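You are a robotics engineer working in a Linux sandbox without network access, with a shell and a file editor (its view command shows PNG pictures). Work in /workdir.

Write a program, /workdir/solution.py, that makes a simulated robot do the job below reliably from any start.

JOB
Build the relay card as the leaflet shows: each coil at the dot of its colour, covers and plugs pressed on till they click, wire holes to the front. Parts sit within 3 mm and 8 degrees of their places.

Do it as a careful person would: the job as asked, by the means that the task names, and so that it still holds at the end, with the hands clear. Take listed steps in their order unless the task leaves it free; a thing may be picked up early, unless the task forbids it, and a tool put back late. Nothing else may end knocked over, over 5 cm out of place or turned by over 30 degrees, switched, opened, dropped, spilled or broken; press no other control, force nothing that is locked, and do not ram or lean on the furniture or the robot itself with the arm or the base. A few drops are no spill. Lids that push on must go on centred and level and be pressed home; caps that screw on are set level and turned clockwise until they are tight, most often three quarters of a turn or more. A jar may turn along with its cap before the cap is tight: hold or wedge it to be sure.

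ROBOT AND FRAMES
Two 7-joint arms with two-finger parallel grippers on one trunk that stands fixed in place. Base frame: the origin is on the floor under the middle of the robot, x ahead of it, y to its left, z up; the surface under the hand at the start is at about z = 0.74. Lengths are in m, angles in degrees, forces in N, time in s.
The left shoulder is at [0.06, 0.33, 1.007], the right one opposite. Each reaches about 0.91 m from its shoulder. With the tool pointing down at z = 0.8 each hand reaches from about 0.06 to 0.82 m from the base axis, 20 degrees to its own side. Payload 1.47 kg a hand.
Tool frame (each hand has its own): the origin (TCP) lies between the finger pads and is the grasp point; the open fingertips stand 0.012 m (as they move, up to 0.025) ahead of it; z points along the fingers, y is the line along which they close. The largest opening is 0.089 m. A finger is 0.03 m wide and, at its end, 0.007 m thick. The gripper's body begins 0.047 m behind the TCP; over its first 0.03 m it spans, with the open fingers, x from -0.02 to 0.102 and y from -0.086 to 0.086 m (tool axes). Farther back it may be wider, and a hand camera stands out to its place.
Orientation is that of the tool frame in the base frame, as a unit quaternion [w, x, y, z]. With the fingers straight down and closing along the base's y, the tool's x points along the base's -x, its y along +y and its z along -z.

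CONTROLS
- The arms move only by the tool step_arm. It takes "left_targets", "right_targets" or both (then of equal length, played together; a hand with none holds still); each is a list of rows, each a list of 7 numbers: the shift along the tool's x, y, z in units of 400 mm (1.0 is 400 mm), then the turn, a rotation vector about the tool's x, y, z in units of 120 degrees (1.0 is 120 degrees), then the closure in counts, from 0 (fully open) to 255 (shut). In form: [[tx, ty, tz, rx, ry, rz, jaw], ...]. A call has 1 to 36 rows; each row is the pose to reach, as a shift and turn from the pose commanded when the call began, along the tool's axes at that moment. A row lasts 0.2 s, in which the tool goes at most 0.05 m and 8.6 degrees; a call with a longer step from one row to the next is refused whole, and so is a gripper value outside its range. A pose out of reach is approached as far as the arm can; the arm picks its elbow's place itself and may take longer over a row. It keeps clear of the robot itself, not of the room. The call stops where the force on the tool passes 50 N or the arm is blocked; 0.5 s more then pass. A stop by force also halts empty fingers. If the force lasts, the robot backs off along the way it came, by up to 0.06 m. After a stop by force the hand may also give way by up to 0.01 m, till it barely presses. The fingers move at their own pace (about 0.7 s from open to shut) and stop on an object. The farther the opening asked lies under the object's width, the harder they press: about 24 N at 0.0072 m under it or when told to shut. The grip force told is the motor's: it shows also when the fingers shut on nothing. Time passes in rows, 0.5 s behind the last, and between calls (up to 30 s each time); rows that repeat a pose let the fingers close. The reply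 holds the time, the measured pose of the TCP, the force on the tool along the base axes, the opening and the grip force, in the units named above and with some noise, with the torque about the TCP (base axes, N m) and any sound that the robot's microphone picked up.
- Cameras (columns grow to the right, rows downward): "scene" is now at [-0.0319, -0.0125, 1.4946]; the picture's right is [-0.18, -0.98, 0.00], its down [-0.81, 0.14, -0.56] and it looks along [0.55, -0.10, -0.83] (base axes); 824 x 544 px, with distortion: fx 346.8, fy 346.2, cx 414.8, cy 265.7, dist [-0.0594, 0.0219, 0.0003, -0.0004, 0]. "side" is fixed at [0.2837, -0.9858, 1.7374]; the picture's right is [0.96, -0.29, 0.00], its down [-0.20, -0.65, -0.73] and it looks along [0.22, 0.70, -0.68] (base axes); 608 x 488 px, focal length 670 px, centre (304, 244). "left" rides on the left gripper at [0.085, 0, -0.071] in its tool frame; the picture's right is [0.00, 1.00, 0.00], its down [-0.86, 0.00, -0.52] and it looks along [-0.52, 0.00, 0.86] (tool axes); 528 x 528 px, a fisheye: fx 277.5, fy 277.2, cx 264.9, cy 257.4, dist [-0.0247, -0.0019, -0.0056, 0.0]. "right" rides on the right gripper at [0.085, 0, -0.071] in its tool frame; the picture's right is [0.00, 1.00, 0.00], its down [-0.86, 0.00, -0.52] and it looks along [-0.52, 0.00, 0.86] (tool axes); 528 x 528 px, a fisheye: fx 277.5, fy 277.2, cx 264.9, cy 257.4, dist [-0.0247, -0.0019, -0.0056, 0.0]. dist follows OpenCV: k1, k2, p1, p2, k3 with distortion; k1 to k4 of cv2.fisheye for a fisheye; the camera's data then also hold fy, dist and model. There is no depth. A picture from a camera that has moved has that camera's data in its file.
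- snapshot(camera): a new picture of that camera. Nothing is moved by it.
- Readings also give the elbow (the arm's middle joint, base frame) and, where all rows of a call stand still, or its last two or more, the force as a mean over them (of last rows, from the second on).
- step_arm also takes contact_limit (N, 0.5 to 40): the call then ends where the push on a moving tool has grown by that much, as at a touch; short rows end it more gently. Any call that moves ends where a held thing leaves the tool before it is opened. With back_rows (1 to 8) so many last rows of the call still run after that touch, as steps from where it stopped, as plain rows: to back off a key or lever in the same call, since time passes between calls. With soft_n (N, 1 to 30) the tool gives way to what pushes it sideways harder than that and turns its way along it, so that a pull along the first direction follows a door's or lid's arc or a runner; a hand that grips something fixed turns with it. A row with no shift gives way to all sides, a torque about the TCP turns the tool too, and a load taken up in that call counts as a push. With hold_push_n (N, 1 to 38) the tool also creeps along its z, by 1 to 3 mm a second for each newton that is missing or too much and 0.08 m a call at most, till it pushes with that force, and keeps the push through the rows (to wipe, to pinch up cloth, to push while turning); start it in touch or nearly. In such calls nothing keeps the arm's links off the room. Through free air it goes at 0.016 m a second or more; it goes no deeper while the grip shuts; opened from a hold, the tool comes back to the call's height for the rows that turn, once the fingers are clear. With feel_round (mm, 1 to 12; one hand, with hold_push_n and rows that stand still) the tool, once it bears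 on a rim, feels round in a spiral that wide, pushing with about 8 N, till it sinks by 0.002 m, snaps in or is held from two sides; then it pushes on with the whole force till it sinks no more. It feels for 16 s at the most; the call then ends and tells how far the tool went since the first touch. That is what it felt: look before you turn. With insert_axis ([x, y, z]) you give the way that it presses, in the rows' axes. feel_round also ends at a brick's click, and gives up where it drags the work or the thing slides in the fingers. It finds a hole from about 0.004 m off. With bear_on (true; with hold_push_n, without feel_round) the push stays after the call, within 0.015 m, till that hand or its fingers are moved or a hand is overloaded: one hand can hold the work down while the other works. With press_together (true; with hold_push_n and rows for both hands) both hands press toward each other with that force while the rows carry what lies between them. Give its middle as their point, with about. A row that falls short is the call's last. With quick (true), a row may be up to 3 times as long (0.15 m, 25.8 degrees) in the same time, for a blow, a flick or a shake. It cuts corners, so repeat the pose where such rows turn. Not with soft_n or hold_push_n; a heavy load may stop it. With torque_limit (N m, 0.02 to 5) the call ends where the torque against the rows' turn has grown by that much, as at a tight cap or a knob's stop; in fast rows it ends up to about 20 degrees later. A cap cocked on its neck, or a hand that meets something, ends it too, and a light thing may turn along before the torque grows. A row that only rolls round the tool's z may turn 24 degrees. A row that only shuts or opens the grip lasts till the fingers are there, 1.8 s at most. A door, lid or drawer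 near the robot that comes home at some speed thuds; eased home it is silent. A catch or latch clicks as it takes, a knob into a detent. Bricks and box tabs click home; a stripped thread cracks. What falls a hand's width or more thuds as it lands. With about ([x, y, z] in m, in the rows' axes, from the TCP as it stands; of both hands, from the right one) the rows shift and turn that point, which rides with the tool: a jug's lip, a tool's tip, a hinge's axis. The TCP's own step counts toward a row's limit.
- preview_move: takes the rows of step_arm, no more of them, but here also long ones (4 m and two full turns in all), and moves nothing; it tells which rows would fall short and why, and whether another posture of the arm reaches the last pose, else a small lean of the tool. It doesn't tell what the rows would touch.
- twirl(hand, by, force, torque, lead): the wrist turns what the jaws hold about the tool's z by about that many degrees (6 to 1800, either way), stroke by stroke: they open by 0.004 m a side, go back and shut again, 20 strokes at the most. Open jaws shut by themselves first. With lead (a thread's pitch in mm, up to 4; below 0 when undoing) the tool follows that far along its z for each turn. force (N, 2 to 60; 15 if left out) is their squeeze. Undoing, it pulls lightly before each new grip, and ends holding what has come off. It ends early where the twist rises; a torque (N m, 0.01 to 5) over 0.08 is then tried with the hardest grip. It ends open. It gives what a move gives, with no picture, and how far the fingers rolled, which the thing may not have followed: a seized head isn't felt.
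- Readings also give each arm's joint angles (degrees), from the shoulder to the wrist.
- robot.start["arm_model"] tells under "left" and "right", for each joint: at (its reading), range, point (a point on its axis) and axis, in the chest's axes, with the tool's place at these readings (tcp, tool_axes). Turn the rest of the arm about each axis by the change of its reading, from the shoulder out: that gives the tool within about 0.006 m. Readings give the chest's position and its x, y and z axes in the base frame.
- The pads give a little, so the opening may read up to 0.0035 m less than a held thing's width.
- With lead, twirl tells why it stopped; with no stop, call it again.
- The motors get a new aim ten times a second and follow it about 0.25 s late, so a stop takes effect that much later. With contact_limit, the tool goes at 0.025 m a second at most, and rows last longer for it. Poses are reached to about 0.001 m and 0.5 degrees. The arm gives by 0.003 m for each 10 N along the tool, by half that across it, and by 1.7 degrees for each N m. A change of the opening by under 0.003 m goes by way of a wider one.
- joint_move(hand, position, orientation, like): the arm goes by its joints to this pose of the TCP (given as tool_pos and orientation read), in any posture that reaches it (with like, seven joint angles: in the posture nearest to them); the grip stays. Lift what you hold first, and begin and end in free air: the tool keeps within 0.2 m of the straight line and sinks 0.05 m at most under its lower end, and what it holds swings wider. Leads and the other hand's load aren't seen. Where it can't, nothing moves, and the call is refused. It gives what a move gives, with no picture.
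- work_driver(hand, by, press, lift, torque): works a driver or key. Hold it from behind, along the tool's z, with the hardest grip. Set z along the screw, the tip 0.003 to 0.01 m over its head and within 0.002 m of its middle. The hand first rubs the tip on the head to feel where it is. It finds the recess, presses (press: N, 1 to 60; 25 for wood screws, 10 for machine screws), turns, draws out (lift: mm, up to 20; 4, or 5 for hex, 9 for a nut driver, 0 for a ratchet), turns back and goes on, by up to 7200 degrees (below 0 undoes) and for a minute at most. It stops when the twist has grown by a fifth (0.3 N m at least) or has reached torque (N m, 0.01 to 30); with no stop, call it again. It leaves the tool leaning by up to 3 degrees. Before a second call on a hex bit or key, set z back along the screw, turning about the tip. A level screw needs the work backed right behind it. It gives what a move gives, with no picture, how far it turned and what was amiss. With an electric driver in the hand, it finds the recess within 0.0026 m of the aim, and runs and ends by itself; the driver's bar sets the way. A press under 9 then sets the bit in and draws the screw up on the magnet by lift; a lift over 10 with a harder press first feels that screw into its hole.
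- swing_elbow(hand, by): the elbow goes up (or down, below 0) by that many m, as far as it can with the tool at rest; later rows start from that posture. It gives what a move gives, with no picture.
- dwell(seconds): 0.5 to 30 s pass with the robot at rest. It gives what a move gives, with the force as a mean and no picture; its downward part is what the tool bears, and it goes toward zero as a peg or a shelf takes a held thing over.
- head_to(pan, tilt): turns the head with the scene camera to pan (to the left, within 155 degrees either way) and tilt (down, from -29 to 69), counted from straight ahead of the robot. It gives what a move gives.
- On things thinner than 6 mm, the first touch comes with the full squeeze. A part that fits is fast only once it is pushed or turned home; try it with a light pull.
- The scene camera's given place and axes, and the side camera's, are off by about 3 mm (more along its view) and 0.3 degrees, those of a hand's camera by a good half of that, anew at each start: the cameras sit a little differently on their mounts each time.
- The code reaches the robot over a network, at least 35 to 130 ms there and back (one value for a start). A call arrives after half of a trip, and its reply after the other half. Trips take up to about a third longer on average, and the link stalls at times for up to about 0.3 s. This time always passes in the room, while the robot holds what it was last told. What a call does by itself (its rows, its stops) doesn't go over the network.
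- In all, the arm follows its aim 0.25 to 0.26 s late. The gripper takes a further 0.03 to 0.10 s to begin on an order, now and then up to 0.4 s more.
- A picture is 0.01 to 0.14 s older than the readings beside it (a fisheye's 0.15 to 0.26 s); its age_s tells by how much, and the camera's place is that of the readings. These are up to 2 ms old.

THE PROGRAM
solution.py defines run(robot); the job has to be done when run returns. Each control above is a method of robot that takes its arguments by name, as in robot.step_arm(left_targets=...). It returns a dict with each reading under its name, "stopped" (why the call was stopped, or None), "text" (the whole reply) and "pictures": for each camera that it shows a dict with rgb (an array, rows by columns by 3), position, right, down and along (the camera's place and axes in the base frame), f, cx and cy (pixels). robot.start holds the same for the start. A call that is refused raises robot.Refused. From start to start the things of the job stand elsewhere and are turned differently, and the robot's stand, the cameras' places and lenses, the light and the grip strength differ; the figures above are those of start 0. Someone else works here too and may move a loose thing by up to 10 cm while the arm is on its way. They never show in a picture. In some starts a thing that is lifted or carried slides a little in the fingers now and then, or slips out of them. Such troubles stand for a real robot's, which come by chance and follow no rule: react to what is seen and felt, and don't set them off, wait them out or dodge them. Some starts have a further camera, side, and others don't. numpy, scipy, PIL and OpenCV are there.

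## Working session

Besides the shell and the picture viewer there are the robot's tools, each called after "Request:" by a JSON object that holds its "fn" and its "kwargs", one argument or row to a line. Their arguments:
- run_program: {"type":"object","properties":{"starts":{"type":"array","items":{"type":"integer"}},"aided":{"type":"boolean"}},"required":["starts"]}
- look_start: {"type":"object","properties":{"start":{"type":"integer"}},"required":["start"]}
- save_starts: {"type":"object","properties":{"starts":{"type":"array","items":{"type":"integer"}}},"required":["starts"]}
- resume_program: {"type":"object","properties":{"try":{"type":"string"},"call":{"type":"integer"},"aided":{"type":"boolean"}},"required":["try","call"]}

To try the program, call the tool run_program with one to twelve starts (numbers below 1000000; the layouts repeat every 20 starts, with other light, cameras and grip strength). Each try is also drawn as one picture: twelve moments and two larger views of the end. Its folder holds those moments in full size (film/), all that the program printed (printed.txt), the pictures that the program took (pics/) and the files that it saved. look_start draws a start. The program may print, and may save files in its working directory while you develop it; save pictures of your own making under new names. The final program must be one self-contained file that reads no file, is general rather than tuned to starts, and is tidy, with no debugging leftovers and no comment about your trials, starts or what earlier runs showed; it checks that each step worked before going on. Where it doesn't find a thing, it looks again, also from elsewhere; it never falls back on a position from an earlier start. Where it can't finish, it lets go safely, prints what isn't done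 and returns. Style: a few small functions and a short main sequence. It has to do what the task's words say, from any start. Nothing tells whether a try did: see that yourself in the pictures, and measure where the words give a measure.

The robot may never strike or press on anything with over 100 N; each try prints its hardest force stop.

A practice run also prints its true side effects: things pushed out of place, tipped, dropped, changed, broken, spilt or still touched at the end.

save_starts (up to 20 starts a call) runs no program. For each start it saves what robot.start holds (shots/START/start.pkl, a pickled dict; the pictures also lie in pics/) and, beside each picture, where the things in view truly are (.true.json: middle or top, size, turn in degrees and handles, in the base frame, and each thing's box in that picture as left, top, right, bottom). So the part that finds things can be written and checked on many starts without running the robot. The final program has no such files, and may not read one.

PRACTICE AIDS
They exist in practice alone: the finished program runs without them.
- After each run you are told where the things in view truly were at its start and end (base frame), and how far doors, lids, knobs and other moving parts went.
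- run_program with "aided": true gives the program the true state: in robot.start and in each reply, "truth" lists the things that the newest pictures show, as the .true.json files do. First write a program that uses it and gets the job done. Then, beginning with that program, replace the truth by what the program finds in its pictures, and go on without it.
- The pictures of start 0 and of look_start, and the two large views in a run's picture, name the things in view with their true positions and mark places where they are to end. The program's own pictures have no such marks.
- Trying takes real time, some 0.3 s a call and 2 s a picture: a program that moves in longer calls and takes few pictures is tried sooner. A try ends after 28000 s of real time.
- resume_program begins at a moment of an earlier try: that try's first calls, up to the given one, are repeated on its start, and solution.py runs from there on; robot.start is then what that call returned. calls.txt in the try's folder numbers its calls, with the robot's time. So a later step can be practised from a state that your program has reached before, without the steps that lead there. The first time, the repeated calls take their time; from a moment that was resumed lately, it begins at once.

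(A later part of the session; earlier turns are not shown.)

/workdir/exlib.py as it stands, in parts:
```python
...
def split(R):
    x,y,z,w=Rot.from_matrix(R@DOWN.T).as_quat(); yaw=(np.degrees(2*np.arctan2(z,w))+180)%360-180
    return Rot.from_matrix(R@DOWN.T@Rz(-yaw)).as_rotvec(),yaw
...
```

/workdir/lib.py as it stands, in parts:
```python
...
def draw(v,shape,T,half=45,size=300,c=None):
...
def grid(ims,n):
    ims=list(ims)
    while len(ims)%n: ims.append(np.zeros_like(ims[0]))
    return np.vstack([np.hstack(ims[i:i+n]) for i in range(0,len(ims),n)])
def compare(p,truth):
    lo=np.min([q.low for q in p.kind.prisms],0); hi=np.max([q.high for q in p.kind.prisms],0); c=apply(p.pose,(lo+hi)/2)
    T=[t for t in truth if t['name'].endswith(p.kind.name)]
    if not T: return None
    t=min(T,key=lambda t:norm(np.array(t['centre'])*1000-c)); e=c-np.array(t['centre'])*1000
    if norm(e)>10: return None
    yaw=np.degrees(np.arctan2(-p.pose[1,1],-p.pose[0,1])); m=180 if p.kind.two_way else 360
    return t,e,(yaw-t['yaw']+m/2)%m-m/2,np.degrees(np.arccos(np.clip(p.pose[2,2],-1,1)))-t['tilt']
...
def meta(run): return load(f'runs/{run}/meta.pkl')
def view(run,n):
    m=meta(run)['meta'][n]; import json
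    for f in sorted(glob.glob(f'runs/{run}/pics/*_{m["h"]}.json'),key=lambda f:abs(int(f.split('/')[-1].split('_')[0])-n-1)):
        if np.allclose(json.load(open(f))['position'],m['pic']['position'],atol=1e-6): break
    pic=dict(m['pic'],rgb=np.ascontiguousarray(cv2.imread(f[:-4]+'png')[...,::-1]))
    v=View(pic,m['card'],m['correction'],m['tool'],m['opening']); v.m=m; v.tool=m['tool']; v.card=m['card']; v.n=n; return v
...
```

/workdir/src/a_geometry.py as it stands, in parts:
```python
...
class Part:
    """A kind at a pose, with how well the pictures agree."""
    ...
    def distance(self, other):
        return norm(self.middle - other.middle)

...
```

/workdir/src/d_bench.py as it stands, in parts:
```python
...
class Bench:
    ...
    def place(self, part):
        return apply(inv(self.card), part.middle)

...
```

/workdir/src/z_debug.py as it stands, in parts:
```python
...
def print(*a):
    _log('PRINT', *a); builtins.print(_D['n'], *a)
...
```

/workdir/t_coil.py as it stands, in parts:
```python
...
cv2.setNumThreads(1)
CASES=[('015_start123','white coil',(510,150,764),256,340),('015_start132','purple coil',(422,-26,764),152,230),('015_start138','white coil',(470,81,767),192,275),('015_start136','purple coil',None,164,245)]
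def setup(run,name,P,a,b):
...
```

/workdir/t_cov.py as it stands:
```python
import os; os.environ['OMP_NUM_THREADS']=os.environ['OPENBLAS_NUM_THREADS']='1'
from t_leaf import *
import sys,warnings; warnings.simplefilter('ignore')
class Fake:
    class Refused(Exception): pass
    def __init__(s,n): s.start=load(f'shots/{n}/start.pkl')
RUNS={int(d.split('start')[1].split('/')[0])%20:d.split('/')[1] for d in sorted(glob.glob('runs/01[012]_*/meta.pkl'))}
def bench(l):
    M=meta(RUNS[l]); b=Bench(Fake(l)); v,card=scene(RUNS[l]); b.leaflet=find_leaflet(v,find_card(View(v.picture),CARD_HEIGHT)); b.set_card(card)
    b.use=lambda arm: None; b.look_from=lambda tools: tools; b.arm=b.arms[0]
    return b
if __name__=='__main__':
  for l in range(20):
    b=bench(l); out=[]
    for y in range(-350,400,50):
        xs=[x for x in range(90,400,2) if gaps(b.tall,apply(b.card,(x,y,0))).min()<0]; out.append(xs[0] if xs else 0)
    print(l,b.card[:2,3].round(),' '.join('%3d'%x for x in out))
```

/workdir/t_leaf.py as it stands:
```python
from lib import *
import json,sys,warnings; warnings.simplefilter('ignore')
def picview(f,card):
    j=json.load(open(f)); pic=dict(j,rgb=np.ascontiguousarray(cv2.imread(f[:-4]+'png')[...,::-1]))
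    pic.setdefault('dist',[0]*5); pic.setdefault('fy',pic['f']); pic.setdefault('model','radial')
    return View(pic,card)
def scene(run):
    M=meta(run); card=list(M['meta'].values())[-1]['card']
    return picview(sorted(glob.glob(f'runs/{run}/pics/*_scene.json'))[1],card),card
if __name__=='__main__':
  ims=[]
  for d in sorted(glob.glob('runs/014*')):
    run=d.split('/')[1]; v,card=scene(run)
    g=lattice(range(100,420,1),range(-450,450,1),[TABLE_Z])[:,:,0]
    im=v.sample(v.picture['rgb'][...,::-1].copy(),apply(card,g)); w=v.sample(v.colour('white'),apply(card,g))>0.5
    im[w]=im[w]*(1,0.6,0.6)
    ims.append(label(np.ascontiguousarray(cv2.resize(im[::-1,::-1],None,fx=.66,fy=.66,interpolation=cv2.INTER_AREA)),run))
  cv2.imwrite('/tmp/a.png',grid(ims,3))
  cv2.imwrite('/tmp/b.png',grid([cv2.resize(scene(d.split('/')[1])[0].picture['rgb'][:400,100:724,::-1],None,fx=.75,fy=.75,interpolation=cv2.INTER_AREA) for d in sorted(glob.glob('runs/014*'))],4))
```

```bash
cd /workdir && for s in 121 136; do echo $s; sed -n "/STRESS drop purple/,/isn't in its seat/p" runs/015_start$s/log.txt | grep -E "^> (update|plan_move|insert|sink)|^PRINT|^==|False$" | sed -E 's/(plug|cover|armature)\([^)]*\)[0-9.]+ ?//g; s/purple coil/P/g; s/white coil/W/g; s/> plan_move -> \[[PW]\([^)]*\)[0-9.]+/   mv/; s/ cpu.*//; s/\.[0-9]([ |)])/\1/g; s/G\[[0-9]+ \([^|]*\|/G[/' | awk '/^   mv/{m=$0; next} /^> sink/{if(m)print m, $0; m=""; next} {print}' | cut -c1-150 | tail -32; done
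```

```text
121
> update [v208 v211] [P(0 199 -3|179 0 0)1.06 P(10 150 10|-80 -47 -91)0.94 W(0 255 -3|178 -0 0)0.94] n 16
   mv left G[0 -0 0) w26 o38] (14 30 8|180 0 0) True] > sink over -0.3
> insert -> home
== 234 fill  P(14 -30 8|-0 0 0)1.00
> update [v237 v240] [P(29 153 10|99 50 -88)1.01] n 16
> update [v237 v240 v243 v246] [P(29 153 10|99 49 -89)0.91] n 16
   mv left G[-49 -6 89) w22 o34] (-145 51 11|99 49 -89) False] > sink over 3.4
> update [v264 v267] [P(-144 51 10|106 43 -89)1.02] n 16
> update [v264 v267 v270 v273] [P(-144 51 9|105 42 -89)0.93] n 16
> plan_move -> [left G[0 -0 0) w13 o26] (-135 10 -3|90 0 0) False]
   mv left G[0 -90 0) w25 o32] (-164 50 9|-0 90 0) False] > sink over 3.8
> plan_move -> [left G[0 -0 0) w13 o26] (-135 10 -3|90 0 0) False]
> update [v293 v296] [P(-144 51 10|-73 -44 89)1.02] n 16
> update [v293 v296 v299 v302] [P(-144 51 10|-74 -43 89)0.94] n 16
> plan_move -> [left G[0 -0 0) w13 o26] (-135 10 -3|90 0 0) False]
> plan_move -> [left G[0 -0 0) w13 o26] (-135 10 -3|90 0 0) False]
> update [v322 v325] [P(-144 51 10|106 44 -88)0.99] n 16
> update [v322 v325 v328 v331] [P(-144 51 10|-74 -43 89)0.92] n 16
> plan_move -> [left G[0 -0 0) w13 o26] (-135 10 -3|90 0 0) False]
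> plan_move -> [left G[0 -0 0) w13 o26] (-135 10 -3|90 0 0) False]
> update [v351 v354] [P(-144 51 9|106 43 -89)1.02] n 16
> update [v351 v354 v357 v360] [P(-163 46 10|-74 -43 -90)0.89] n 16
> plan_move -> [left G[0 -0 0) w13 o26] (-135 10 -3|90 0 0) False]
> plan_move -> [left G[0 -0 0) w13 o26] (-135 10 -3|90 0 0) False]
> update [v380 v383] [P(-163 46 10|-73 -44 -90)0.98] n 16
> update [v380 v383 v386 v389] [P(-144 51 9|-74 -44 89)0.93] n 16
> plan_move -> [left G[0 -0 0) w13 o26] (-135 10 -3|90 0 0) False]
> plan_move -> [left G[0 -0 0) w13 o26] (-135 10 -3|90 0 0) False]
> update [v409 v412] [P(-144 51 10|-73 -44 89)1.02] n 16
> update [v409 v412 v415 v418] [P(-144 51 10|105 43 -89)0.93] n 16
> plan_move -> [left G[0 -0 0) w13 o26] (-135 10 -3|90 0 0) False]
PRINT Setback: the P isn't in its seat.
136
> update [v373 v376] [P(-14 48 13|-76 46 91)0.79] n 16
> update [v379 v382] [P(-13 48 14|-76 43 91)0.76] n 16
> update [v385 v388] [] n 16
== 388 fill  P(14 -30 8|-0 0 0)1.00
> update [v393 v396] [P(-32 43 14|104 -43 88)0.82] n 16
> update [v393 v396 v399 v402] [P(-31 43 13|104 -48 89)0.79] n 16
> update [v393 v396 v399 v402 v405 v408] [P(-32 43 13|104 -46 89)0.77] n 16
   mv left G[-46 1 -89) w19 o31] (-144 7 11|104 -46 89) False] > sink over 4.0
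> plan_move -> [right G[180 -0 0) w17 o30] (-94 10 -2|0 -1 -0) False]
> update [v428 v431] [P(-124 12 10|-73 43 91)0.97 ] n 16
> update [v428 v431 v434 v437] [P(-142 7 10|105 -45 90)0.96] n 16
> plan_move -> [right G[90 -0 0) w14 o27] (-134 50 -2|0 -1 -0) False]
> plan_move -> [left G[90 -0 0) w14 o27] (-134 50 -2|0 -1 -0) False]
> update [v457 v460] [P(-142 7 10|106 -42 89)0.96] n 16
> update [v457 v460 v463 v466] [P(-142 8 9|-73 44 -88)0.92 ] n 16
> plan_move -> [left G[90 -0 0) w14 o27] (-94 -9 -2|45 -1 0) False]
> plan_move -> [right G[90 -0 0) w14 o27] (-94 -9 -2|45 -1 0) False]
> update [v487 v490] [P(-143 7 10|-74 42 -88)0.96] n 16
> update [v487 v490 v493 v496] [P(-143 7 10|105 -44 90)0.92] n 16
> plan_move -> [right G[90 -0 0) w14 o27] (-134 50 -2|0 -1 -0) False]
> plan_move -> [left G[90 -0 0) w14 o27] (-134 50 -2|0 -1 -0) False]
> update [v516 v519] [P(-142 7 10|103 -44 91)0.99] n 16
> update [v516 v519 v522 v525] [P(-142 7 10|106 -46 90)0.93] n 16
> plan_move -> [left G[90 -0 0) w14 o27] (-134 50 -2|0 -1 -0) False]
> plan_move -> [left G[90 -0 0) w14 o27] (-134 50 -2|0 -1 -0) False]
> update [v543 v546] [P(-142 7 10|106 -41 89)0.96] n 16
> update [v543 v546 v549 v552] [P(-142 7 10|-74 42 -91)0.93] n 16
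   mv left G[-90 -75 -180) w24 o30] (-115 0 10|0 0 -90) False] > sink over 3.7
> update [v571 v574] [P(-114 0 10|-0 0 -90)0.89] n 16
> update [v571 v574 v577 v580] [P(-114 19 10|-0 -0 90)0.90] n 16
   mv left G[-90 -45 0) w24 o36] (-115 10 -3|135 0 0) False] > sink over 3.7
PRINT Setback: the P isn't in its seat.
```

```bash
cd /workdir && cat > t_room.py <<'E'
from t_cov import *
def state(run,kind,n=None):
    M=meta(run); l=int(run.split('start')[1])%20; RUNS[l]=run; b=bench(l)
    e=[e for e in M['events'] if e[0]=='update' and any(p[0]==kind for p in e[3]) and len(e[1]) in (2,4,6) and (n is None or e[1][-1]<=n)][-1]
    m=M['meta'][e[1][-1]]; b.seated=[Part(KIND[k],T) for k,T in m['seated']]
    new=[Part(KIND[k],T,s) for k,T,s in e[3]]; b.loose=new+[p for p in (Part(KIND[k],T) for k,T in m['loose']) if all(p.distance(q)>15 for q in new)]
    return b,min((p for p in new if p.kind.name==kind),key=lambda p:abs(b.place(p)[0])),[view(run,n) for n in e[1]]
if __name__=='__main__':
  ims=[]
  for run,kind in (('015_start126','armature'),('015_start135','plug')):
    b,p,V=state(run,kind); print(eul(inv(b.card)@p.pose),p.score,compare(p,V[0].m['truth'])[1:])
    ims+=[draw(v,p.kind,p.pose,70,400) for v in V[:4]]
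  cv2.imwrite('/tmp/a.png',grid(ims,4))
E
python t_room.py
```

```text
[ 18.6   3.   13.4 -70.1 -15.6 116.1] 0.7093475904385639 (array([ 0.86, -0.27,  0.55]), np.float64(1.1154256490042087), np.float64(0.03619123588977402))
[-14.7 -89.5   7.3  98.9  90.    0. ] 1.0036642558740476 (array([0.36, 0.02, 0.78]), np.float64(-0.28291444129484944), np.float64(-3.8563892701404257e-07))
```

View /tmp/a.png

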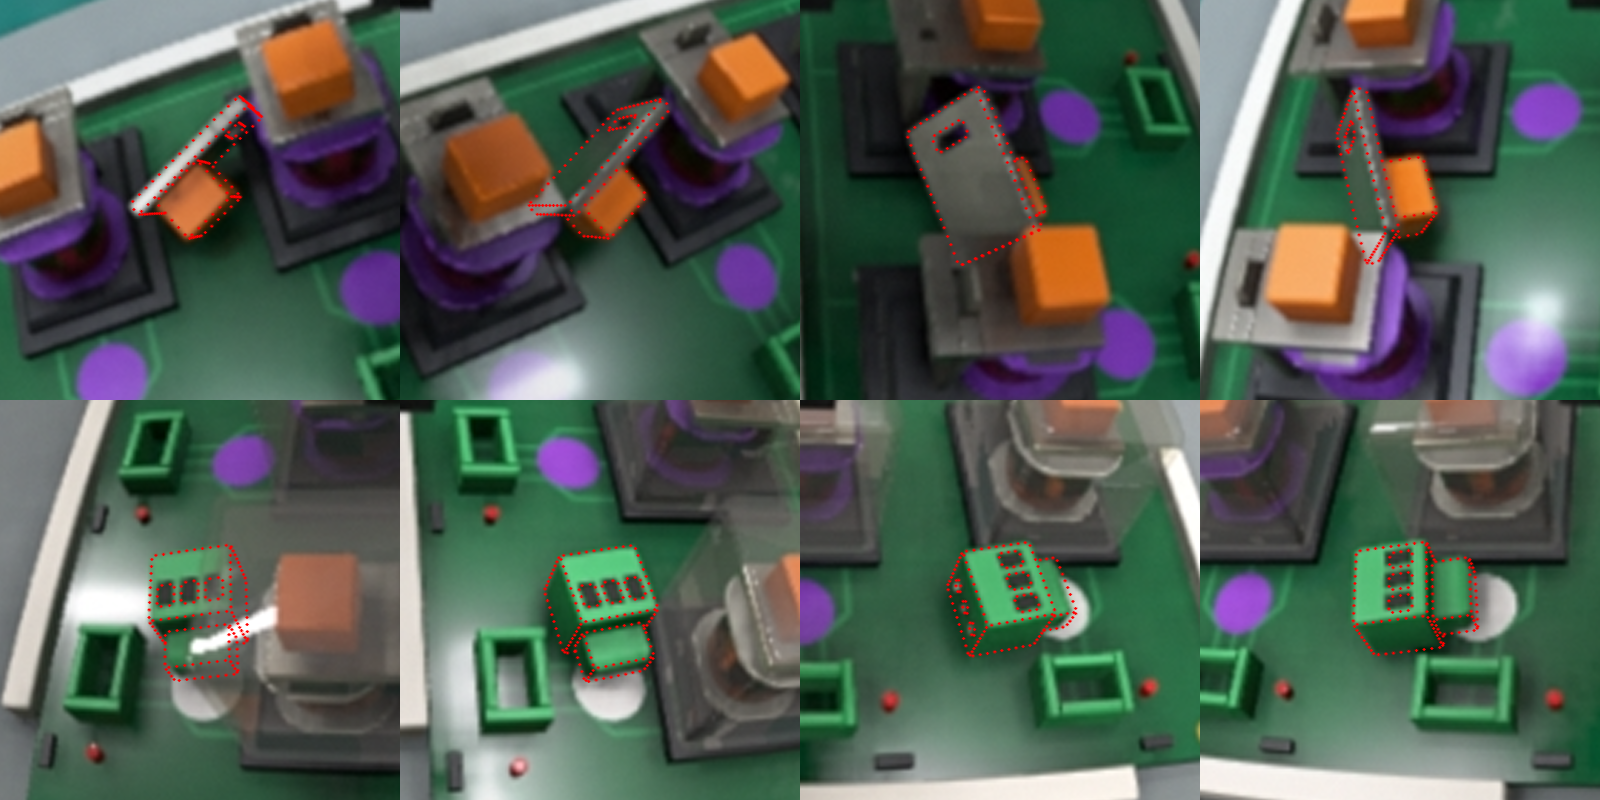

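```bash
cd /workdir && wc -l src/* && cat src/a_geometry.py src/b_vision.py
```

```text
  236 src/a_geometry.py
  371 src/b_vision.py
  139 src/c_arm.py
  197 src/d_bench.py
  133 src/e_grasp.py
  179 src/f_job.py
   84 src/z_debug.py
 1339 total
"""Builds the relay card: coils, armatures, covers, then plugs.

Each part is found by fitting its shape to hand camera pictures, gripped where the fingers
have room, set in by feel, and checked by its click or in a new picture.
Lengths are in mm, angles in degrees, poses are 4 x 4 matrices in the base frame.
"""
import functools
import itertools
import re
from collections import namedtuple

import cv2
import numpy as np
from numpy.linalg import inv, norm
from scipy.optimize import least_squares
from scipy.spatial.transform import Rotation


# ---------------------------------------------------------------- poses and shapes

def pose(shift=(0, 0, 0), turn=(0, 0, 0)):
    """Pose, or stack of poses, from a shift and a rotation vector."""
    shift, turn = np.broadcast_arrays(np.asarray(shift, float), np.asarray(turn, float))
    T = np.tile(np.eye(4), shift.shape[:-1] + (1, 1))
    T[..., :3, :3] = Rotation.from_rotvec(np.radians(turn)).as_matrix()
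    T[..., :3, 3] = shift
    return T


def turn_of(T):
    return Rotation.from_matrix(T[..., :3, :3]).as_rotvec(degrees=True)


def apply(T, points):
    return np.asarray(points) @ T[:3, :3].T + T[:3, 3]


def raised(T, height):
    return pose((0, 0, height)) @ T


def lean_of(T):
    """The angle between a pose's z and the upward vertical."""
    return np.degrees(np.arccos(np.clip(T[..., 2, 2], -1, 1)))


def unit(v):
    return v / (norm(v, axis=-1, keepdims=True) + 1e-9)


def lattice(*axes):
    return np.stack(np.meshgrid(*axes, indexing="ij"), -1).astype(float)


def rectangle(length, width, x=0, y=0):
    return np.array([(-1, -1), (1, -1), (1, 1), (-1, 1)]) * (length / 2, width / 2) + (x, y)


def circle(radius, x=0, y=0, corners=24):
    angle = np.arange(corners) * 2 * np.pi / corners
    return np.c_[x + radius * np.cos(angle), y + radius * np.sin(angle)]


def at_height(outline, z):
    return np.c_[outline, np.full(len(outline), z)]


def loop(corners):
    return list(zip(corners, np.roll(corners, -1, 0)))


class Prism:
    """An upright convex solid, with the name of its colour if that is telling; a shaded top doesn't show it."""

    def __init__(self, outline, bottom, top, colour=None, shaded=False):
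        self.colour, self.shaded = colour, shaded
        self.foot, self.head = at_height(outline, bottom), at_height(outline, top)
        self.low, self.high = self.foot.min(0), self.head.max(0)
        sides = unit(np.cross(np.roll(self.foot, -1, 0) - self.foot, (0, 0, 1)))
        self.normals = np.vstack([sides, (0, 0, 1), (0, 0, -1)])
        self.offsets = np.r_[(sides * self.foot).sum(1), top, -bottom]

    def lines(self):
        uprights = list(zip(self.foot, self.head)) if len(self.foot) == 4 else []
        return loop(self.foot) + loop(self.head) + uprights

    def patches(self, step):
        """Rows of point, normal and area that tile the surface."""
        def cuts(a, b):
            count = max(1, round(norm(b - a) / step))
            return np.linspace(a, b, 2 * count + 1)[1::2], norm(b - a) / count
        (xs, dx), (ys, dy), (zs, dz) = map(cuts, self.low, self.high)
        rows = [(*p[:2], z, *n, dz * cuts(a, b)[1]) for (a, b), n in zip(loop(self.foot), self.normals)
                for p in cuts(a, b)[0] for z in zs]
        for x, y in itertools.product(xs, ys):
            if (self.normals[:-2] @ (x, y, 0) < self.offsets[:-2]).all():
                rows += [(x, y, self.high[2], 0, 0, 1, dx * dy), (x, y, self.low[2], 0, 0, -1, dx * dy)]
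        return np.array([row for row in rows if not (self.shaded and row[5] > 0)])

    def hides(self, points, eye):
        slope = (eye - points) @ self.normals.T
        crossing = (self.offsets - 0.1 - points @ self.normals.T) / np.where(slope == 0, 1e-9, slope)
        return np.where(slope < 0, crossing, 0).max(1) < np.where(slope >= 0, crossing, 1).min(1)


def boxes(T, prisms):
    """The boxes round some prisms at a pose: for each, the map into its frame and its half size."""
    return np.float32([np.c_[inv(T @ pose((p.low + p.high) / 2))[:3], (p.high - p.low) / 2] for p in prisms])


def gaps(solids, points):
    """How far the nearest of the points is from each box; under 0 if it is inside."""
    local = solids[..., :3] @ np.float32(points).reshape(-1, 3).T + solids[..., 3:4]
    return (abs(local) - solids[..., 4:]).max(1).min(1)


SIGHTS = unit(np.array([v for v in lattice(*[range(-4, 5)] * 3).reshape(-1, 3) if abs(v).max() == 4]))
COLOURS = ("orange", "purple", "white", "green", "clear")


class Shape:
    """Sample points on the edges and coloured faces of some prisms and of marks on them."""

    def __init__(self, prisms, marks=(), step=2.0, contrast=1.0):
        self.prisms, self.contrast = prisms, contrast
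        lines = [(*line, 0) for p in prisms for line in p.lines()]
        lines += [(*line, 1) for mark in marks for line in loop(mark)]
        rows = []
        for a, b, is_mark in lines:
            count = max(1, round(norm(b - a) / step))
            rows += [(*p, *(b - a) / count, is_mark) for p in np.linspace(a, b, 2 * count + 1)[1::2]]
        rows = np.array(rows, np.float32)
        self.edges, self.runs, self.is_mark = rows[:, :3], rows[:, 3:6], rows[:, 6] > 0
        rows = np.array([(*row, COLOURS.index(p.colour)) for p in prisms if p.colour
                         for row in p.patches(1.5 * step)], np.float32).reshape(-1, 8)
        self.areas, self.colours = rows[:, 3:6] * rows[:, 6:7], rows[:, 7].astype(int)
        self.points = np.vstack([self.edges, rows[:, :3]])
        self.middle = (prisms[0].low + prisms[0].high) / 2
        self.seen_from = np.array([self.visible(self.points, self.middle + 160 * s) for s in SIGHTS])
        lengths, areas = self.weights(SIGHTS)
        self.length, self.area = lengths.sum(1).mean(), areas.sum(1).mean() + 1e-9

    def visible(self, points, eye):
        return ~np.any([p.hides(points, eye) for p in self.prisms], 0)

    def weights(self, sights):
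        """Edge length and face area that each sample shows from these directions."""
        seen, count = self.seen_from[(sights @ SIGHTS.T).argmax(1)], len(self.edges)
        lengths = np.sqrt(abs((self.runs ** 2).sum(1) - (sights @ self.runs.T) ** 2))
        return seen[:, :count] * lengths, seen[:, count:] * np.maximum(sights @ self.areas.T, 0)


# ---------------------------------------------------------------- the kit
# The card's frame has its origin in the middle of the board's top and x toward the back.
# A part's frame has its origin under it, and the card's axes once the part is in its seat.

class Kind(Shape):
    """A sort of part: its shape, the box that is gripped and its seat at a relay."""

    def __init__(self, name, prisms, marks, grip, depth, seat, entry, two_way=False, clicks=False,
                 set_down=((0, 0, 0),), **look):
        super().__init__(prisms, marks, **look)
        self.name, self.seat, self.two_way, self.clicks = name, seat, two_way, clicks
        self.grip = np.array(grip, float)  # size of the gripped box, which lies round the middle
        self.depth = depth                 # how far the fingertips should pass the middle
        self.entry = entry                 # height over its seat at which it can first touch
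        self.set_down = set_down           # leans from which it comes to stand when it is let go


def coil(colour):
    flange = np.clip(circle(14.1), (-12, -13), (12, 13))
    prisms = [Prism(circle(9.7), 1.4, 17.6, "orange"), Prism(flange, 17.6, 19, colour),
              Prism(flange, 0, 1.4, colour, shaded=colour == "white")]
    marks = [at_height(rectangle(7.6, 7.6), z) for z in (0, 19)] + [at_height(rectangle(9.3, 25.6), 19)]
    return Kind(colour + " coil", prisms, marks,
                grip=(24, 26, 19), depth=1, seat=(14, 0, 8), entry=20, two_way=True, contrast=0.88)


COILS = {colour: coil(colour) for colour in ("white", "purple")}
ARMATURE = Kind("armature",
                [Prism(rectangle(12.2, 13.8), 2.7, 12.8, "orange"), Prism(rectangle(31, 21.6, 5.8), 0, 2.7)],
                [at_height(rectangle(3.8, 9.3, 15.5), z) for z in (0, 2.7)],
                grip=(12, 14, 10), depth=3.5, seat=(14.3, 0, 28.5), entry=8,
                set_down=[(0, 0, 0), *at_height(circle(25, corners=4), 0)], contrast=1.2)
COVER = Kind("cover", [Prism(rectangle(45.2, 34.5), 0, 41.6, "clear")], [],
             grip=(46, 35, 42), depth=0, seat=(19, 0, 4), entry=27, two_way=True, clicks=True, step=4.0, contrast=0.65)
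PLUG = Kind("plug",
            [Prism(rectangle(14.8, 17.7), 8.2, 24, "green"), Prism(rectangle(7, 14, 1.5), 0, 8.2, "green")],
            [np.roll(at_height(rectangle(3.7, 5, y, 13.8), -7.4), 1, 1) for y in (-5.3, 0, 5.3)]
            + [at_height(circle(1.7, 1, y, 6), 24) for y in (-5.3, 0, 5.3)],
            grip=(15, 18, 16), depth=5, seat=(-39.5, 0, 1), entry=8, clicks=True,
            set_down=[(0, -1.5, 0)], step=1.7, contrast=0.68)
KINDS = (*COILS.values(), ARMATURE, COVER, PLUG)
TURNED_OVER = pose(2 * COVER.middle, (180, 0, 0))

# A cue is a patch that gives a part away; the first of its colours has to show.
Cue = namedtuple("Cue", "kind colours size most", defaults=[16])
CUES = [Cue(kind, colours, kind.grip) for kind, colours in zip(
    KINDS, [("orange", "white"), ("purple", "orange"), ("orange",), ("clear",), ("green",)])]
ARMATURE_UNDERSIDE = Cue(ARMATURE, ("clear", "white"), (18, 24), most=50)

RELAYS, DOT_X, MAT_Z, TABLE_Z = (90, 30, -30, -90), -15.5, -3, -12
CARD_HEIGHT = 740 - TABLE_Z
CARD = Shape([Prism(rectangle(110, 260), MAT_Z, 0)]
             + [Prism(rectangle(length, width, x, y), bottom, top) for y in RELAYS
                for length, width, x, bottom, top in [(49, 37.6, 19, 0, 4), (41, 30, 19, 4, 8),
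                                                      (7, 7, 14, 8, 28), (2, 20, 29.7, 8, 28),
                                                      (2, 8, 29.7, 28, 36), (13.2, 20, -38, 0, 8)]]
             + [Prism(rectangle(8, 196, x), MAT_Z, 6) for x in (-59, 59)]
             + [Prism(rectangle(60, 8, 0, y), MAT_Z, 6) for y in (-134, 134)],
             [at_height(circle(8.2, DOT_X, y), 0) for y in RELAYS]
             + [at_height(circle(3.15, x, y, 16), 0) for x in (-49, 49) for y in (-124, 124)], step=10.0)
LEAFLET = Shape([Prism(rectangle(2, 422), 0, 303, "white")],
                [np.roll(at_height(rectangle(404, 258, 0, 138), -1), 1, 1)], step=20.0, contrast=1.3)
LEAFLET_ROOM = [Prism(rectangle(176, 432, 82), -5, 308)]  # with its stand and a margin
GROUND = [Prism(rectangle(110, 260), -99, 0), Prism(rectangle(280, 600, -40), -99, MAT_Z),
          Prism(rectangle(3000, 3000), -200, TABLE_Z)]
TRAY = (GROUND
        + [Prism(rectangle(28, 14, -110, y), MAT_Z, 5) for y in (85, 140, 195, 250)]
        + [Prism(rectangle(14, 21, -128.5, y), MAT_Z, 4.5) for y in (-60, -110, -160, -210)]
        + [Prism(rectangle(6.5, 6.5, x, y), MAT_Z, 5) for x in (0, 55) for y in (200, 255)])


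class Part:
    """A kind at a pose, with how well the pictures agree."""

    def __init__(self, kind, T, score=1.0):
        self.kind, self.pose, self.score, self.middle = kind, T, score, apply(T, kind.middle)

    def distance(self, other):
        return norm(self.middle - other.middle)

    def cuts_into(self, other):
        return gaps(boxes(other.pose, other.kind.prisms), apply(self.pose, self.kind.points)).min() < -4.5


# ---------------------------------------------------------------- pictures

DISTANCE_UNIT = 0.19  # pixels per count in the maps of distances


def tip_reach(opening):
    """How far the fingertips stand ahead of the TCP."""
    return np.sqrt(55 ** 2 - (opening / 2 - 9) ** 2) - 30.2


def hand_boxes(opening):
    """Opposite corners, in the tool frame, of the pads, their backs, the knuckles, body and camera."""
    y, z = opening / 2, tip_reach(opening)
    finger = [((-15, y, z - 38), (15, y + 7, z)), ((-9, y, z - 40), (9, y + 13, z - 6.5)),
              ((-14, y, z - 56), (14, y + 26, z - 39)), ((-9, y, z - 80), (9, min(y + 49, 86), z - 52))]
    fingers = [np.array(box) * (1, side, 1) for box in finger for side in (1, -1)]
    return fingers + [np.array(box) for box in [((-32, -53, -70), (32, 53, -45)),
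                                                ((-60, -53, -200), (45, 53, -70)),
                                                ((45, -19, -110), (105, 19, -59))]]


def ramp(value, low, high):
    return np.clip((value - low) / (high - low), 0, 1)


class View:
    """A picture with its camera model and its maps of colours and edges.

    The correction is a shift and turn of the camera and changes of its f, cx and cy.
    """

    def __init__(self, picture, card=None, correction=np.zeros(9), tool=None, opening=None):
        self.picture = picture
        self.mount = pose(np.multiply(picture["position"], 1000),
                          turn_of(np.array([picture[k] for k in ("right", "down", "along")]).T))
        self.correct(correction)
        rgb = picture["rgb"].astype(np.float32)
        self.valid = np.ones(rgb.shape[:2], np.float32)
        if tool is not None:
            self.mask_hand(tool, opening)
        rgb = cv2.GaussianBlur(rgb / self.grey(rgb, card), (0, 0), 0.55)
        self.map_colours(rgb)
        self.map_edges(rgb)

    def correct(self, correction):
        self.pose, self.lens = self.mount @ pose(correction[:3], correction[3:6]), correction[6:]
        return self

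    def pixels(self, local):
        """Pixels of points given in the camera's frame."""
        p, k = self.picture, [float(v) for v in self.picture["dist"]]
        df, du, dv = map(float, self.lens)
        x, y, z = np.moveaxis(local, -1, 0)
        radius = np.hypot(x, y) + 1e-6
        angle = np.arctan2(radius, z)
        if p["model"] != "fisheye":
            angle, k = np.tan(np.minimum(angle, 1.1)), (k[0], k[1], k[4], 0)
        square = angle * angle
        scale = angle * (1 + square * (k[0] + square * (k[1] + square * (k[2] + square * k[3])))) / radius
        return np.stack([p["cx"] + du + (p["f"] + df) * scale * x, p["cy"] + dv + (p["fy"] + df) * scale * y], -1)

    def project(self, points):
        return self.pixels(apply(inv(self.pose), points))

    def sample(self, image, points):
        """Values of an image at a grid of points of the base frame."""
        return cv2.remap(image, self.project(points).astype(np.float32), None, cv2.INTER_LINEAR)

    def mask_hand(self, tool, opening):
        lit = cv2.medianBlur(self.picture["rgb"].max(2), 9) > 6
        self.valid *= cv2.fillConvexPoly(np.zeros_like(self.valid), cv2.convexHull(cv2.findNonZero(lit * np.uint8(1))), 1)
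        for low, high in hand_boxes(opening)[:-2]:
            corners = lattice(*np.linspace(low, high, 3).T).reshape(-1, 3)
            outline = cv2.convexHull(self.project(apply(tool, corners)).round().astype(np.int32))
< truncated lines 320-354 >
...es, and the distances to the nearest edge in each of eight directions."""
        mixed = rgb @ np.float32([(0.33, 0.5, 1.2), (0.34, -1, 0), (0.33, 0.5, -1.2)])
        du, dv = (cv2.Scharr(mixed, -1, *order, scale=100) for order in ((1, 0), (0, 1)))
        self.slopes = np.int16(du), np.int16(dv)
        angle = np.arctan2(2 * (du * dv).sum(2), (du * du - dv * dv).sum(2)) / 2
        strength = np.sqrt((du * du + dv * dv).sum(2))
        edges = cv2.Canny(np.int16(strength * np.cos(angle)), np.int16(strength * np.sin(angle)), 47, 79,
                          L2gradient=True) > 0
        self.distances = np.array([cv2.convertScaleAbs(cv2.distanceTransform(
            np.uint8(~(edges & (abs(np.sin(angle - i * np.pi / 8)) > 0.92))), cv2.DIST_L2, 3) / DISTANCE_UNIT)
            for i in range(8)])

    def match_edges(self, shape, T, reach):
        """Indices of the shape's edge samples, the pixels of the edges found near them, their normals."""
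        index = np.flatnonzero(shape.visible(shape.edges, apply(inv(T), self.pose[:3, 3])))
        at = self.project(apply(T, shape.edges[index]))
        normals = unit(self.project(apply(T, (shape.edges + 0.1 * shape.runs)[index])) - at)[:, ::-1] * (1, -1)
        steps = np.arange(-reach - 0.5, reach + 0.6, 0.5)
        line = np.float32(at[:, None] + steps[:, None] * normals[:, None])
        strength = norm(sum(cv2.remap(slope, line, None, cv2.INTER_CUBIC) * normals[:, None, i:i + 1]
                            for i, slope in enumerate(self.slopes)), axis=2)
        before, here, after = strength[:, :-2], strength[:, 1:-1], strength[:, 2:]
        peaks = (here > before) & (here >= after) & (here > 41)
        best = (peaks * np.sqrt(here) * np.exp(-(steps[1:-1] / reach) ** 2)).argmax(1)
        before, here, after, found = (a[np.arange(len(best)), best] for a in (before, here, after, peaks))
        offset = steps[best + 1] + 0.25 * (after - before) / np.maximum(2 * here - before - after, 1e-9)
        found &= cv2.remap(self.valid, line, None, cv2.INTER_NEAREST).min(1) > 0
        return index[found], (at + offset[:, None] * normals)[found], normals[found]

    def misses(self, shape, T, match):
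        index, pixels, normals = match
        return ((self.project(apply(T, shape.edges[index])) - pixels) * normals).sum(1)

    def evidence(self, shape, poses, slack):
        """For each pose: the edge length in view, that found within slack mm, and the vote on its colours."""
        local = np.float32(inv(self.pose) @ np.reshape(poses, (-1, 4, 4)))
        turn, shift = local[:, :3, :3].transpose(0, 2, 1), local[:, None, :3, 3]
        middle = np.float32(shape.middle) @ turn + shift[:, 0]
        lengths, areas = shape.weights(-unit(np.einsum("kij,kj->ki", turn, middle)))
        u, v = np.moveaxis(np.clip(self.pixels(shape.points @ turn + shift) + 0.5, 0,
                                   np.subtract(self.valid.shape[::-1], 1)).astype(np.int32), -1, 0)
        stretch = self.pixels(middle[0] + np.eye(3, dtype=np.float32)) - self.pixels(middle[0])
        runs, count = shape.runs @ (turn @ stretch), len(shape.edges)
        way = np.rint(np.arctan2(runs[..., 1], runs[..., 0]) * (8 / np.pi)).astype(np.int32) % 8
        on_edges, on_faces = (v[:, :count], u[:, :count]), (v[:, count:], u[:, count:])
        off = self.distances[way, *on_edges] * np.float32(DISTANCE_UNIT / max(slack * norm(stretch) / 1.4, 1.3))
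        lengths = lengths * self.valid[on_edges]
        votes = areas * self.valid[on_faces] * (self.colours[shape.colours, *on_faces] - 0.5)
        return lengths.sum(1), (lengths * np.exp(-off ** 2 / 2)).sum(1), votes.sum(1)


# ---------------------------------------------------------------- fitting shapes to pictures

FOUND, SURE = 0.58, 0.8  # agreements at which a part is likely, and certain


def agreement(shape, poses, views, slack=0.6):
    """How well edges and colours fit: about 1 for a part in plain sight, under 0 for none."""
    shown, found, votes = np.mean([view.evidence(shape, poses, slack) for view in views], 0)
    return ((found - 0.4 * shown) / shape.length + votes / shape.area) / shape.contrast


def shows(views, kind, T, margin):
    """Whether the views show a part at this pose, and by some margin better than anywhere just beside it."""
    shifts = np.vstack([(0, 0, 0)] + [at_height(circle(radius, corners=12), 0) for radius in (4.5, 7, 11)])
    scores = agreement(kind, pose(shifts) @ T, views, 1)
    return scores[0] > max(scores[1:].max() + margin, 0.05)


def nudged(shape, poses, steps, axes):
    """The poses shifted, and turned about the shape's middle, by steps along the given axes."""
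    steps = np.asarray(steps)
    change = pose(steps[..., :3] @ axes.T, steps[..., 3:] @ axes.T)
    middle = poses[..., :3, :3] @ shape.middle + poses[..., :3, 3]
    change[..., :3, 3] += middle - np.einsum("...ij,...j->...i", change[..., :3, :3], middle)
    return change @ poses


def climb(shape, seeds, views, spread, axes=np.eye(3)):
    """Improves the most promising seeds by ever smaller random steps; returns the best few."""
    random, slack = np.random.default_rng(0), max(spread[:3])
    scores = agreement(shape, seeds, views, slack)
    for keep, scale in [(20, 1), (14, 0.8), (10, 0.6), (7, 0.45), (5, 0.3), (3, 0.2)]:
        seeds = seeds[np.argsort(-scores)[:keep]]
        brood = min(150, 280 // len(seeds))
        steps = random.normal(size=(len(seeds), brood, 6)) * (random.random((len(seeds), brood, 6)) < 0.6)
        steps[:, 0] = 0
        tries = nudged(shape, np.repeat(seeds, brood, 0), steps.reshape(-1, 6) * spread * scale, axes)
        scores = agreement(shape, tries, views, slack * scale * 0.8).reshape(-1, brood)
        seeds, scores = tries[np.arange(len(seeds)) * brood + scores.argmax(1)], scores.max(1)
    return seeds[np.argsort(-scores)]


def refine(shape, start, views, freedom=(5, 5, 5, 20, 20, 20), axes=np.eye(3)):
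    """Pulls the shape's edges onto those of the pictures, each way as far as its freedom allows."""
    step = np.zeros(6)
    for reach in (3, 2.5, 2, 1.5, 1.5):
        poses = nudged(shape, start, step + 0.01 * np.eye(7, 6, -1), axes)
        matches = [view.match_edges(shape, poses[0], reach) for view in views]
        misses = np.array([np.concatenate([v.misses(shape, T, m) for v, m in zip(views, matches)]) for T in poses])
        slopes, prior, change = (misses[1:] - misses[0]) / 0.01, 1 / np.square(freedom), np.zeros(6)
        for _ in range(3):
            weighted = slopes / (1 + ((misses[0] + change @ slopes) * 3 / reach) ** 2)
            change = -np.linalg.solve(weighted @ slopes.T + np.diag(prior), weighted @ misses[0] + prior * step)
        step += change
    return nudged(shape, start, step, axes)


def aligned(shape, T, direction):
    """The pose turned so that its nearest axis lies along the direction, and the angle that took."""
    along = direction @ T[:3, :3]
    axis = abs(along).argmax()
    angle = np.degrees(np.arccos(min(abs(along[axis]), 1)))
    turn = unit(np.cross(T[:3, axis] * np.sign(along[axis]), direction)) * angle
    return nudged(shape, T, (0, 0, 0, *turn), np.eye(3)), angle


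def settle(kind, T, views):
    """The part refined from a rough pose; one that is nearly level is taken to be level."""
    T = refine(kind, T, views)
    level, lean = aligned(kind, T, np.array([0, 0, 1]))
    if lean < 6:
        T = refine(kind, level, views, (5, 5, 5, 0.001, 0.001, 20))
    return Part(kind, T, agreement(kind, T, views)[0] + 0.03 * (lean < 6) + 0.03 * (T[2, 2] > 0.7))


def allowance(part, views):
    """A factor that makes up for the colour that a toppled part hides from the views."""
    kind, sights = part.kind, unit(apply(inv(part.pose), [view.pose[:3, 3] for view in views]))
    usual, shown = (kind.weights(s)[1].sum(1).mean() + kind.area for s in (SIGHTS[SIGHTS[:, 2] > 0.7], sights))
    return max(usual / shown, 1)


FACES_DOWN = pose(turn=[(0, 0, 0), (90, 0, 0), (-90, 0, 0), (0, 90, 0), (0, -90, 0), (180, 0, 0)])
TOPPLED = np.vstack([pose(turn=at_height(circle(lean, corners=4), 0)) for lean in (60, 90, 115, 150)] + [FACES_DOWN[5:]])
YAWS = pose(turn=[(0, 0, yaw) for yaw in range(0, 360, 15)])
LEANS = pose(turn=np.vstack([(0, 0, 0), at_height(circle(24, corners=6), 0)]))


def fit_part(guess, views, card, thorough):
    """The best fit of a part near a guess: standing level or, if thorough, also leaning or turned over."""
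    kind = guess.kind

    def search(place, attitudes, lean, anchor=kind.middle):
        seeds = (place @ attitudes @ pose(-anchor)).reshape(-1, 4, 4)
        return climb(kind, seeds, views, [kind.grip.max() / 12 + 1] * 3 + [lean, lean, 8])[:2]

    def best_of(poses, count):
        fits = [settle(kind, T, views) for T in poses[np.argsort(-agreement(kind, poses, views))[:count]]]
        for fit in fits:
            fit.score += 0.06 * min(gaps(boxes(card, GROUND), apply(fit.pose, kind.edges)).min() + 2, 0)
        return max(fits, key=lambda fit: fit.score)

    place = pose(guess.middle + [(0, 0, 3), (0, 0, -5)]).reshape(2, 1, 1, 4, 4)
    fit = best_of(search(place, YAWS, 0), 2)
    if thorough and (fit.score > -0.1 or kind is ARMATURE or guess.score):
        toppled = [search(place, YAWS[:, None] @ TOPPLED, 10, anchor) for anchor in (kind.middle, kind.edges.mean(0))]
        fit = best_of(np.vstack([[fit.pose, guess.pose], search(place, LEANS[:, None] @ YAWS, 8), *toppled,
                                 search(guess.pose, pose(kind.middle), 4)]), 3)
    if thorough and fit.score * allowance(fit, views) > 0.4:
        middle = fit.pose @ pose(kind.middle)
        fit = best_of(np.vstack([[fit.pose]] + [search(middle, face @ YAWS[::6], 4) for face in FACES_DOWN]), 5)
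    return Part(kind, fit.pose, fit.score * allowance(fit, views))


def guesses_by(cue, views, card, area):
    """Yields guesses at parts wherever the views agree on a cue, in an area of the card's frame."""
    plane = apply(card, lattice(np.arange(*area[0], 2), np.arange(*area[1], 2), [cue.kind.middle[2]])[:, :, 0])
    lifts = lattice([0], [0], np.arange(TABLE_Z, 30, 4.5))[0, 0]
    window, names = [int(min(cue.size) / 4) * 2 + 1] * 2, cue.colours
    images = [ramp(np.dstack([view.valid, view.colour(names[0]), np.max([*map(view.colour, names)], 0)]), 0.68, 1)
              for view in views]

    def votes_at(grid):
        valid, main, every = np.moveaxis([cv2.blur(view.sample(image, grid), window)
                                          for view, image in zip(views, images)], -1, 0)
        seen = valid > 0.9
        main, every = seen * main, (seen * every).sum(0) / np.maximum(seen.sum(0), 2)
        twice_seen = np.sort(main, 0)[-2]
        return cv2.blur(every * np.minimum(15 * twice_seen, 1) + main.mean(0) / 4, window)

    votes = np.array([votes_at(plane + lift) for lift in lifts])
    for _ in range(cue.most):
        level, row, column = np.unravel_index(votes.argmax(), votes.shape)
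        if votes[level, row, column] < 0.32:
            return
        yield Part(cue.kind, pose(plane[row, column] + lifts[level] - cue.kind.middle), score=0)
        votes[:, norm(plane - plane[row, column], axis=-1) < 0.75 * max(cue.size) + 3] = 0


def best_views(views, spot):
    """The three nearest views that show a spot, and any that are about as near as the nearest."""
    around = lattice((-8, 0, 8), (-8, 0, 8), [0])[:, :, 0] + spot
    costs = [norm(view.pose[:3, 3] - spot) - 500 * view.sample(view.valid, around).mean() for view in views]
    return [view for view, cost in zip(views, costs) if cost <= max(*sorted(costs)[:3], min(costs) + 25)]


def find_parts(views, card, guesses, known, wanted):
    """The parts that there are near some guesses, other than those known.

    Those that plainly stand need no thorough fit, unless they are of the wanted kind.
    """
    parts = list(known)

    def apart(new):
        return all(norm((new.middle - p.middle) * (1, 1, 0.8)) > 0.45 * (new.kind.grip.min() + p.kind.grip.min())
                   for p in parts)

    for thorough, least in ((False, 0.92), (True, FOUND)):
        fits = [fit_part(guess, best_views(views, guess.middle), card, thorough or guess.kind is wanted)
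                for guess in filter(apart, guesses)]
        for fit in sorted(fits, key=lambda part: -part.score):
            if fit.score > least and apart(fit) and not any(map(fit.cuts_into, parts)):
                parts.append(fit)
    return parts[len(known):]


def find_card(view, height):
    """The card's rough pose in a picture of the whole table, or None."""
    grid = lattice(range(150, 900, 2), range(-600, 600, 2), [height])[:, :, 0]
    green = np.uint8(view.sample(view.colour("green"), grid) > 0.5)
    outlines = cv2.findContours(cv2.morphologyEx(green, cv2.MORPH_CLOSE, np.ones((7, 7))),
                                cv2.RETR_EXTERNAL, cv2.CHAIN_APPROX_SIMPLE)[0]
    for outline in outlines:
        (v, u), sides, angle = cv2.minAreaRect(outline)
        if 110 < max(sides) < 145 and 38 < min(sides) < 70:
            yaw = -angle + (0 if sides[0] > sides[1] else 90)
            seeds = pose(grid[round(u), round(v)], [(0, 0, yaw), (0, 0, yaw + 180)])
            return climb(CARD, seeds, [view], (4, 4, 0, 0, 0, 1))[0]
    return None


def find_leaflet(view, card):
    """The pose, in the card's frame, of the leaflet that leans back somewhere behind it; or None."""
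    x, y, yaw = lattice(range(120, 400, 20), range(-400, 401, 20), range(-30, 31, 6)).reshape(-1, 3).T
    seeds = card @ pose(at_height(np.c_[x, y], TABLE_Z), np.outer(yaw, (0, 0, 1))) @ pose(turn=(0, 30, 0))
    T = climb(LEAFLET, seeds, [view], (10, 10, 0, 0, 0, 3))[0]
    return inv(card) @ T if agreement(LEAFLET, T, [view], 6) > SURE else None


def calibrate(views_by_camera, card):
    """The card's pose and a correction for each camera, from the card's dots and pads; or None."""
    def marks_in(view):
        T = refine(CARD, climb(CARD, card[None], [view], (4, 4, 1.5, 0, 0, 1))[0], [view], (5, 5, 5, 1, 1, 3))
        match = view.match_edges(CARD, T, 2)
        return [column[CARD.is_mark[match[0]]] for column in match]

    def unpack(x):
        return card @ pose(x[:3], (0, 0, x[3])), x[4:].reshape(-1, 9)

    def misses(x):
        T, corrections = unpack(x)
        prior = corrections / (2, 2, 3, 0.25, 0.25, 0.25, 1, 1, 1)
        return np.concatenate([view.correct(corrections[camera]).misses(CARD, T, match)
                               for camera, view, match in matches] + [np.repeat(0.1 * prior, 25)])

    matches = [(camera, view, marks_in(view)) for camera, views in enumerate(views_by_camera) for view in views]
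    rough = least_squares(misses, np.zeros(4 + 9 * len(views_by_camera)), loss="soft_l1")
    fit = least_squares(misses, rough.x, loss="cauchy", f_scale=0.3)
    good = len(fit.fun) > 500 * len(views_by_camera) and np.percentile(abs(fit.fun), 75) < 1
    return unpack(fit.x) if good else None
```

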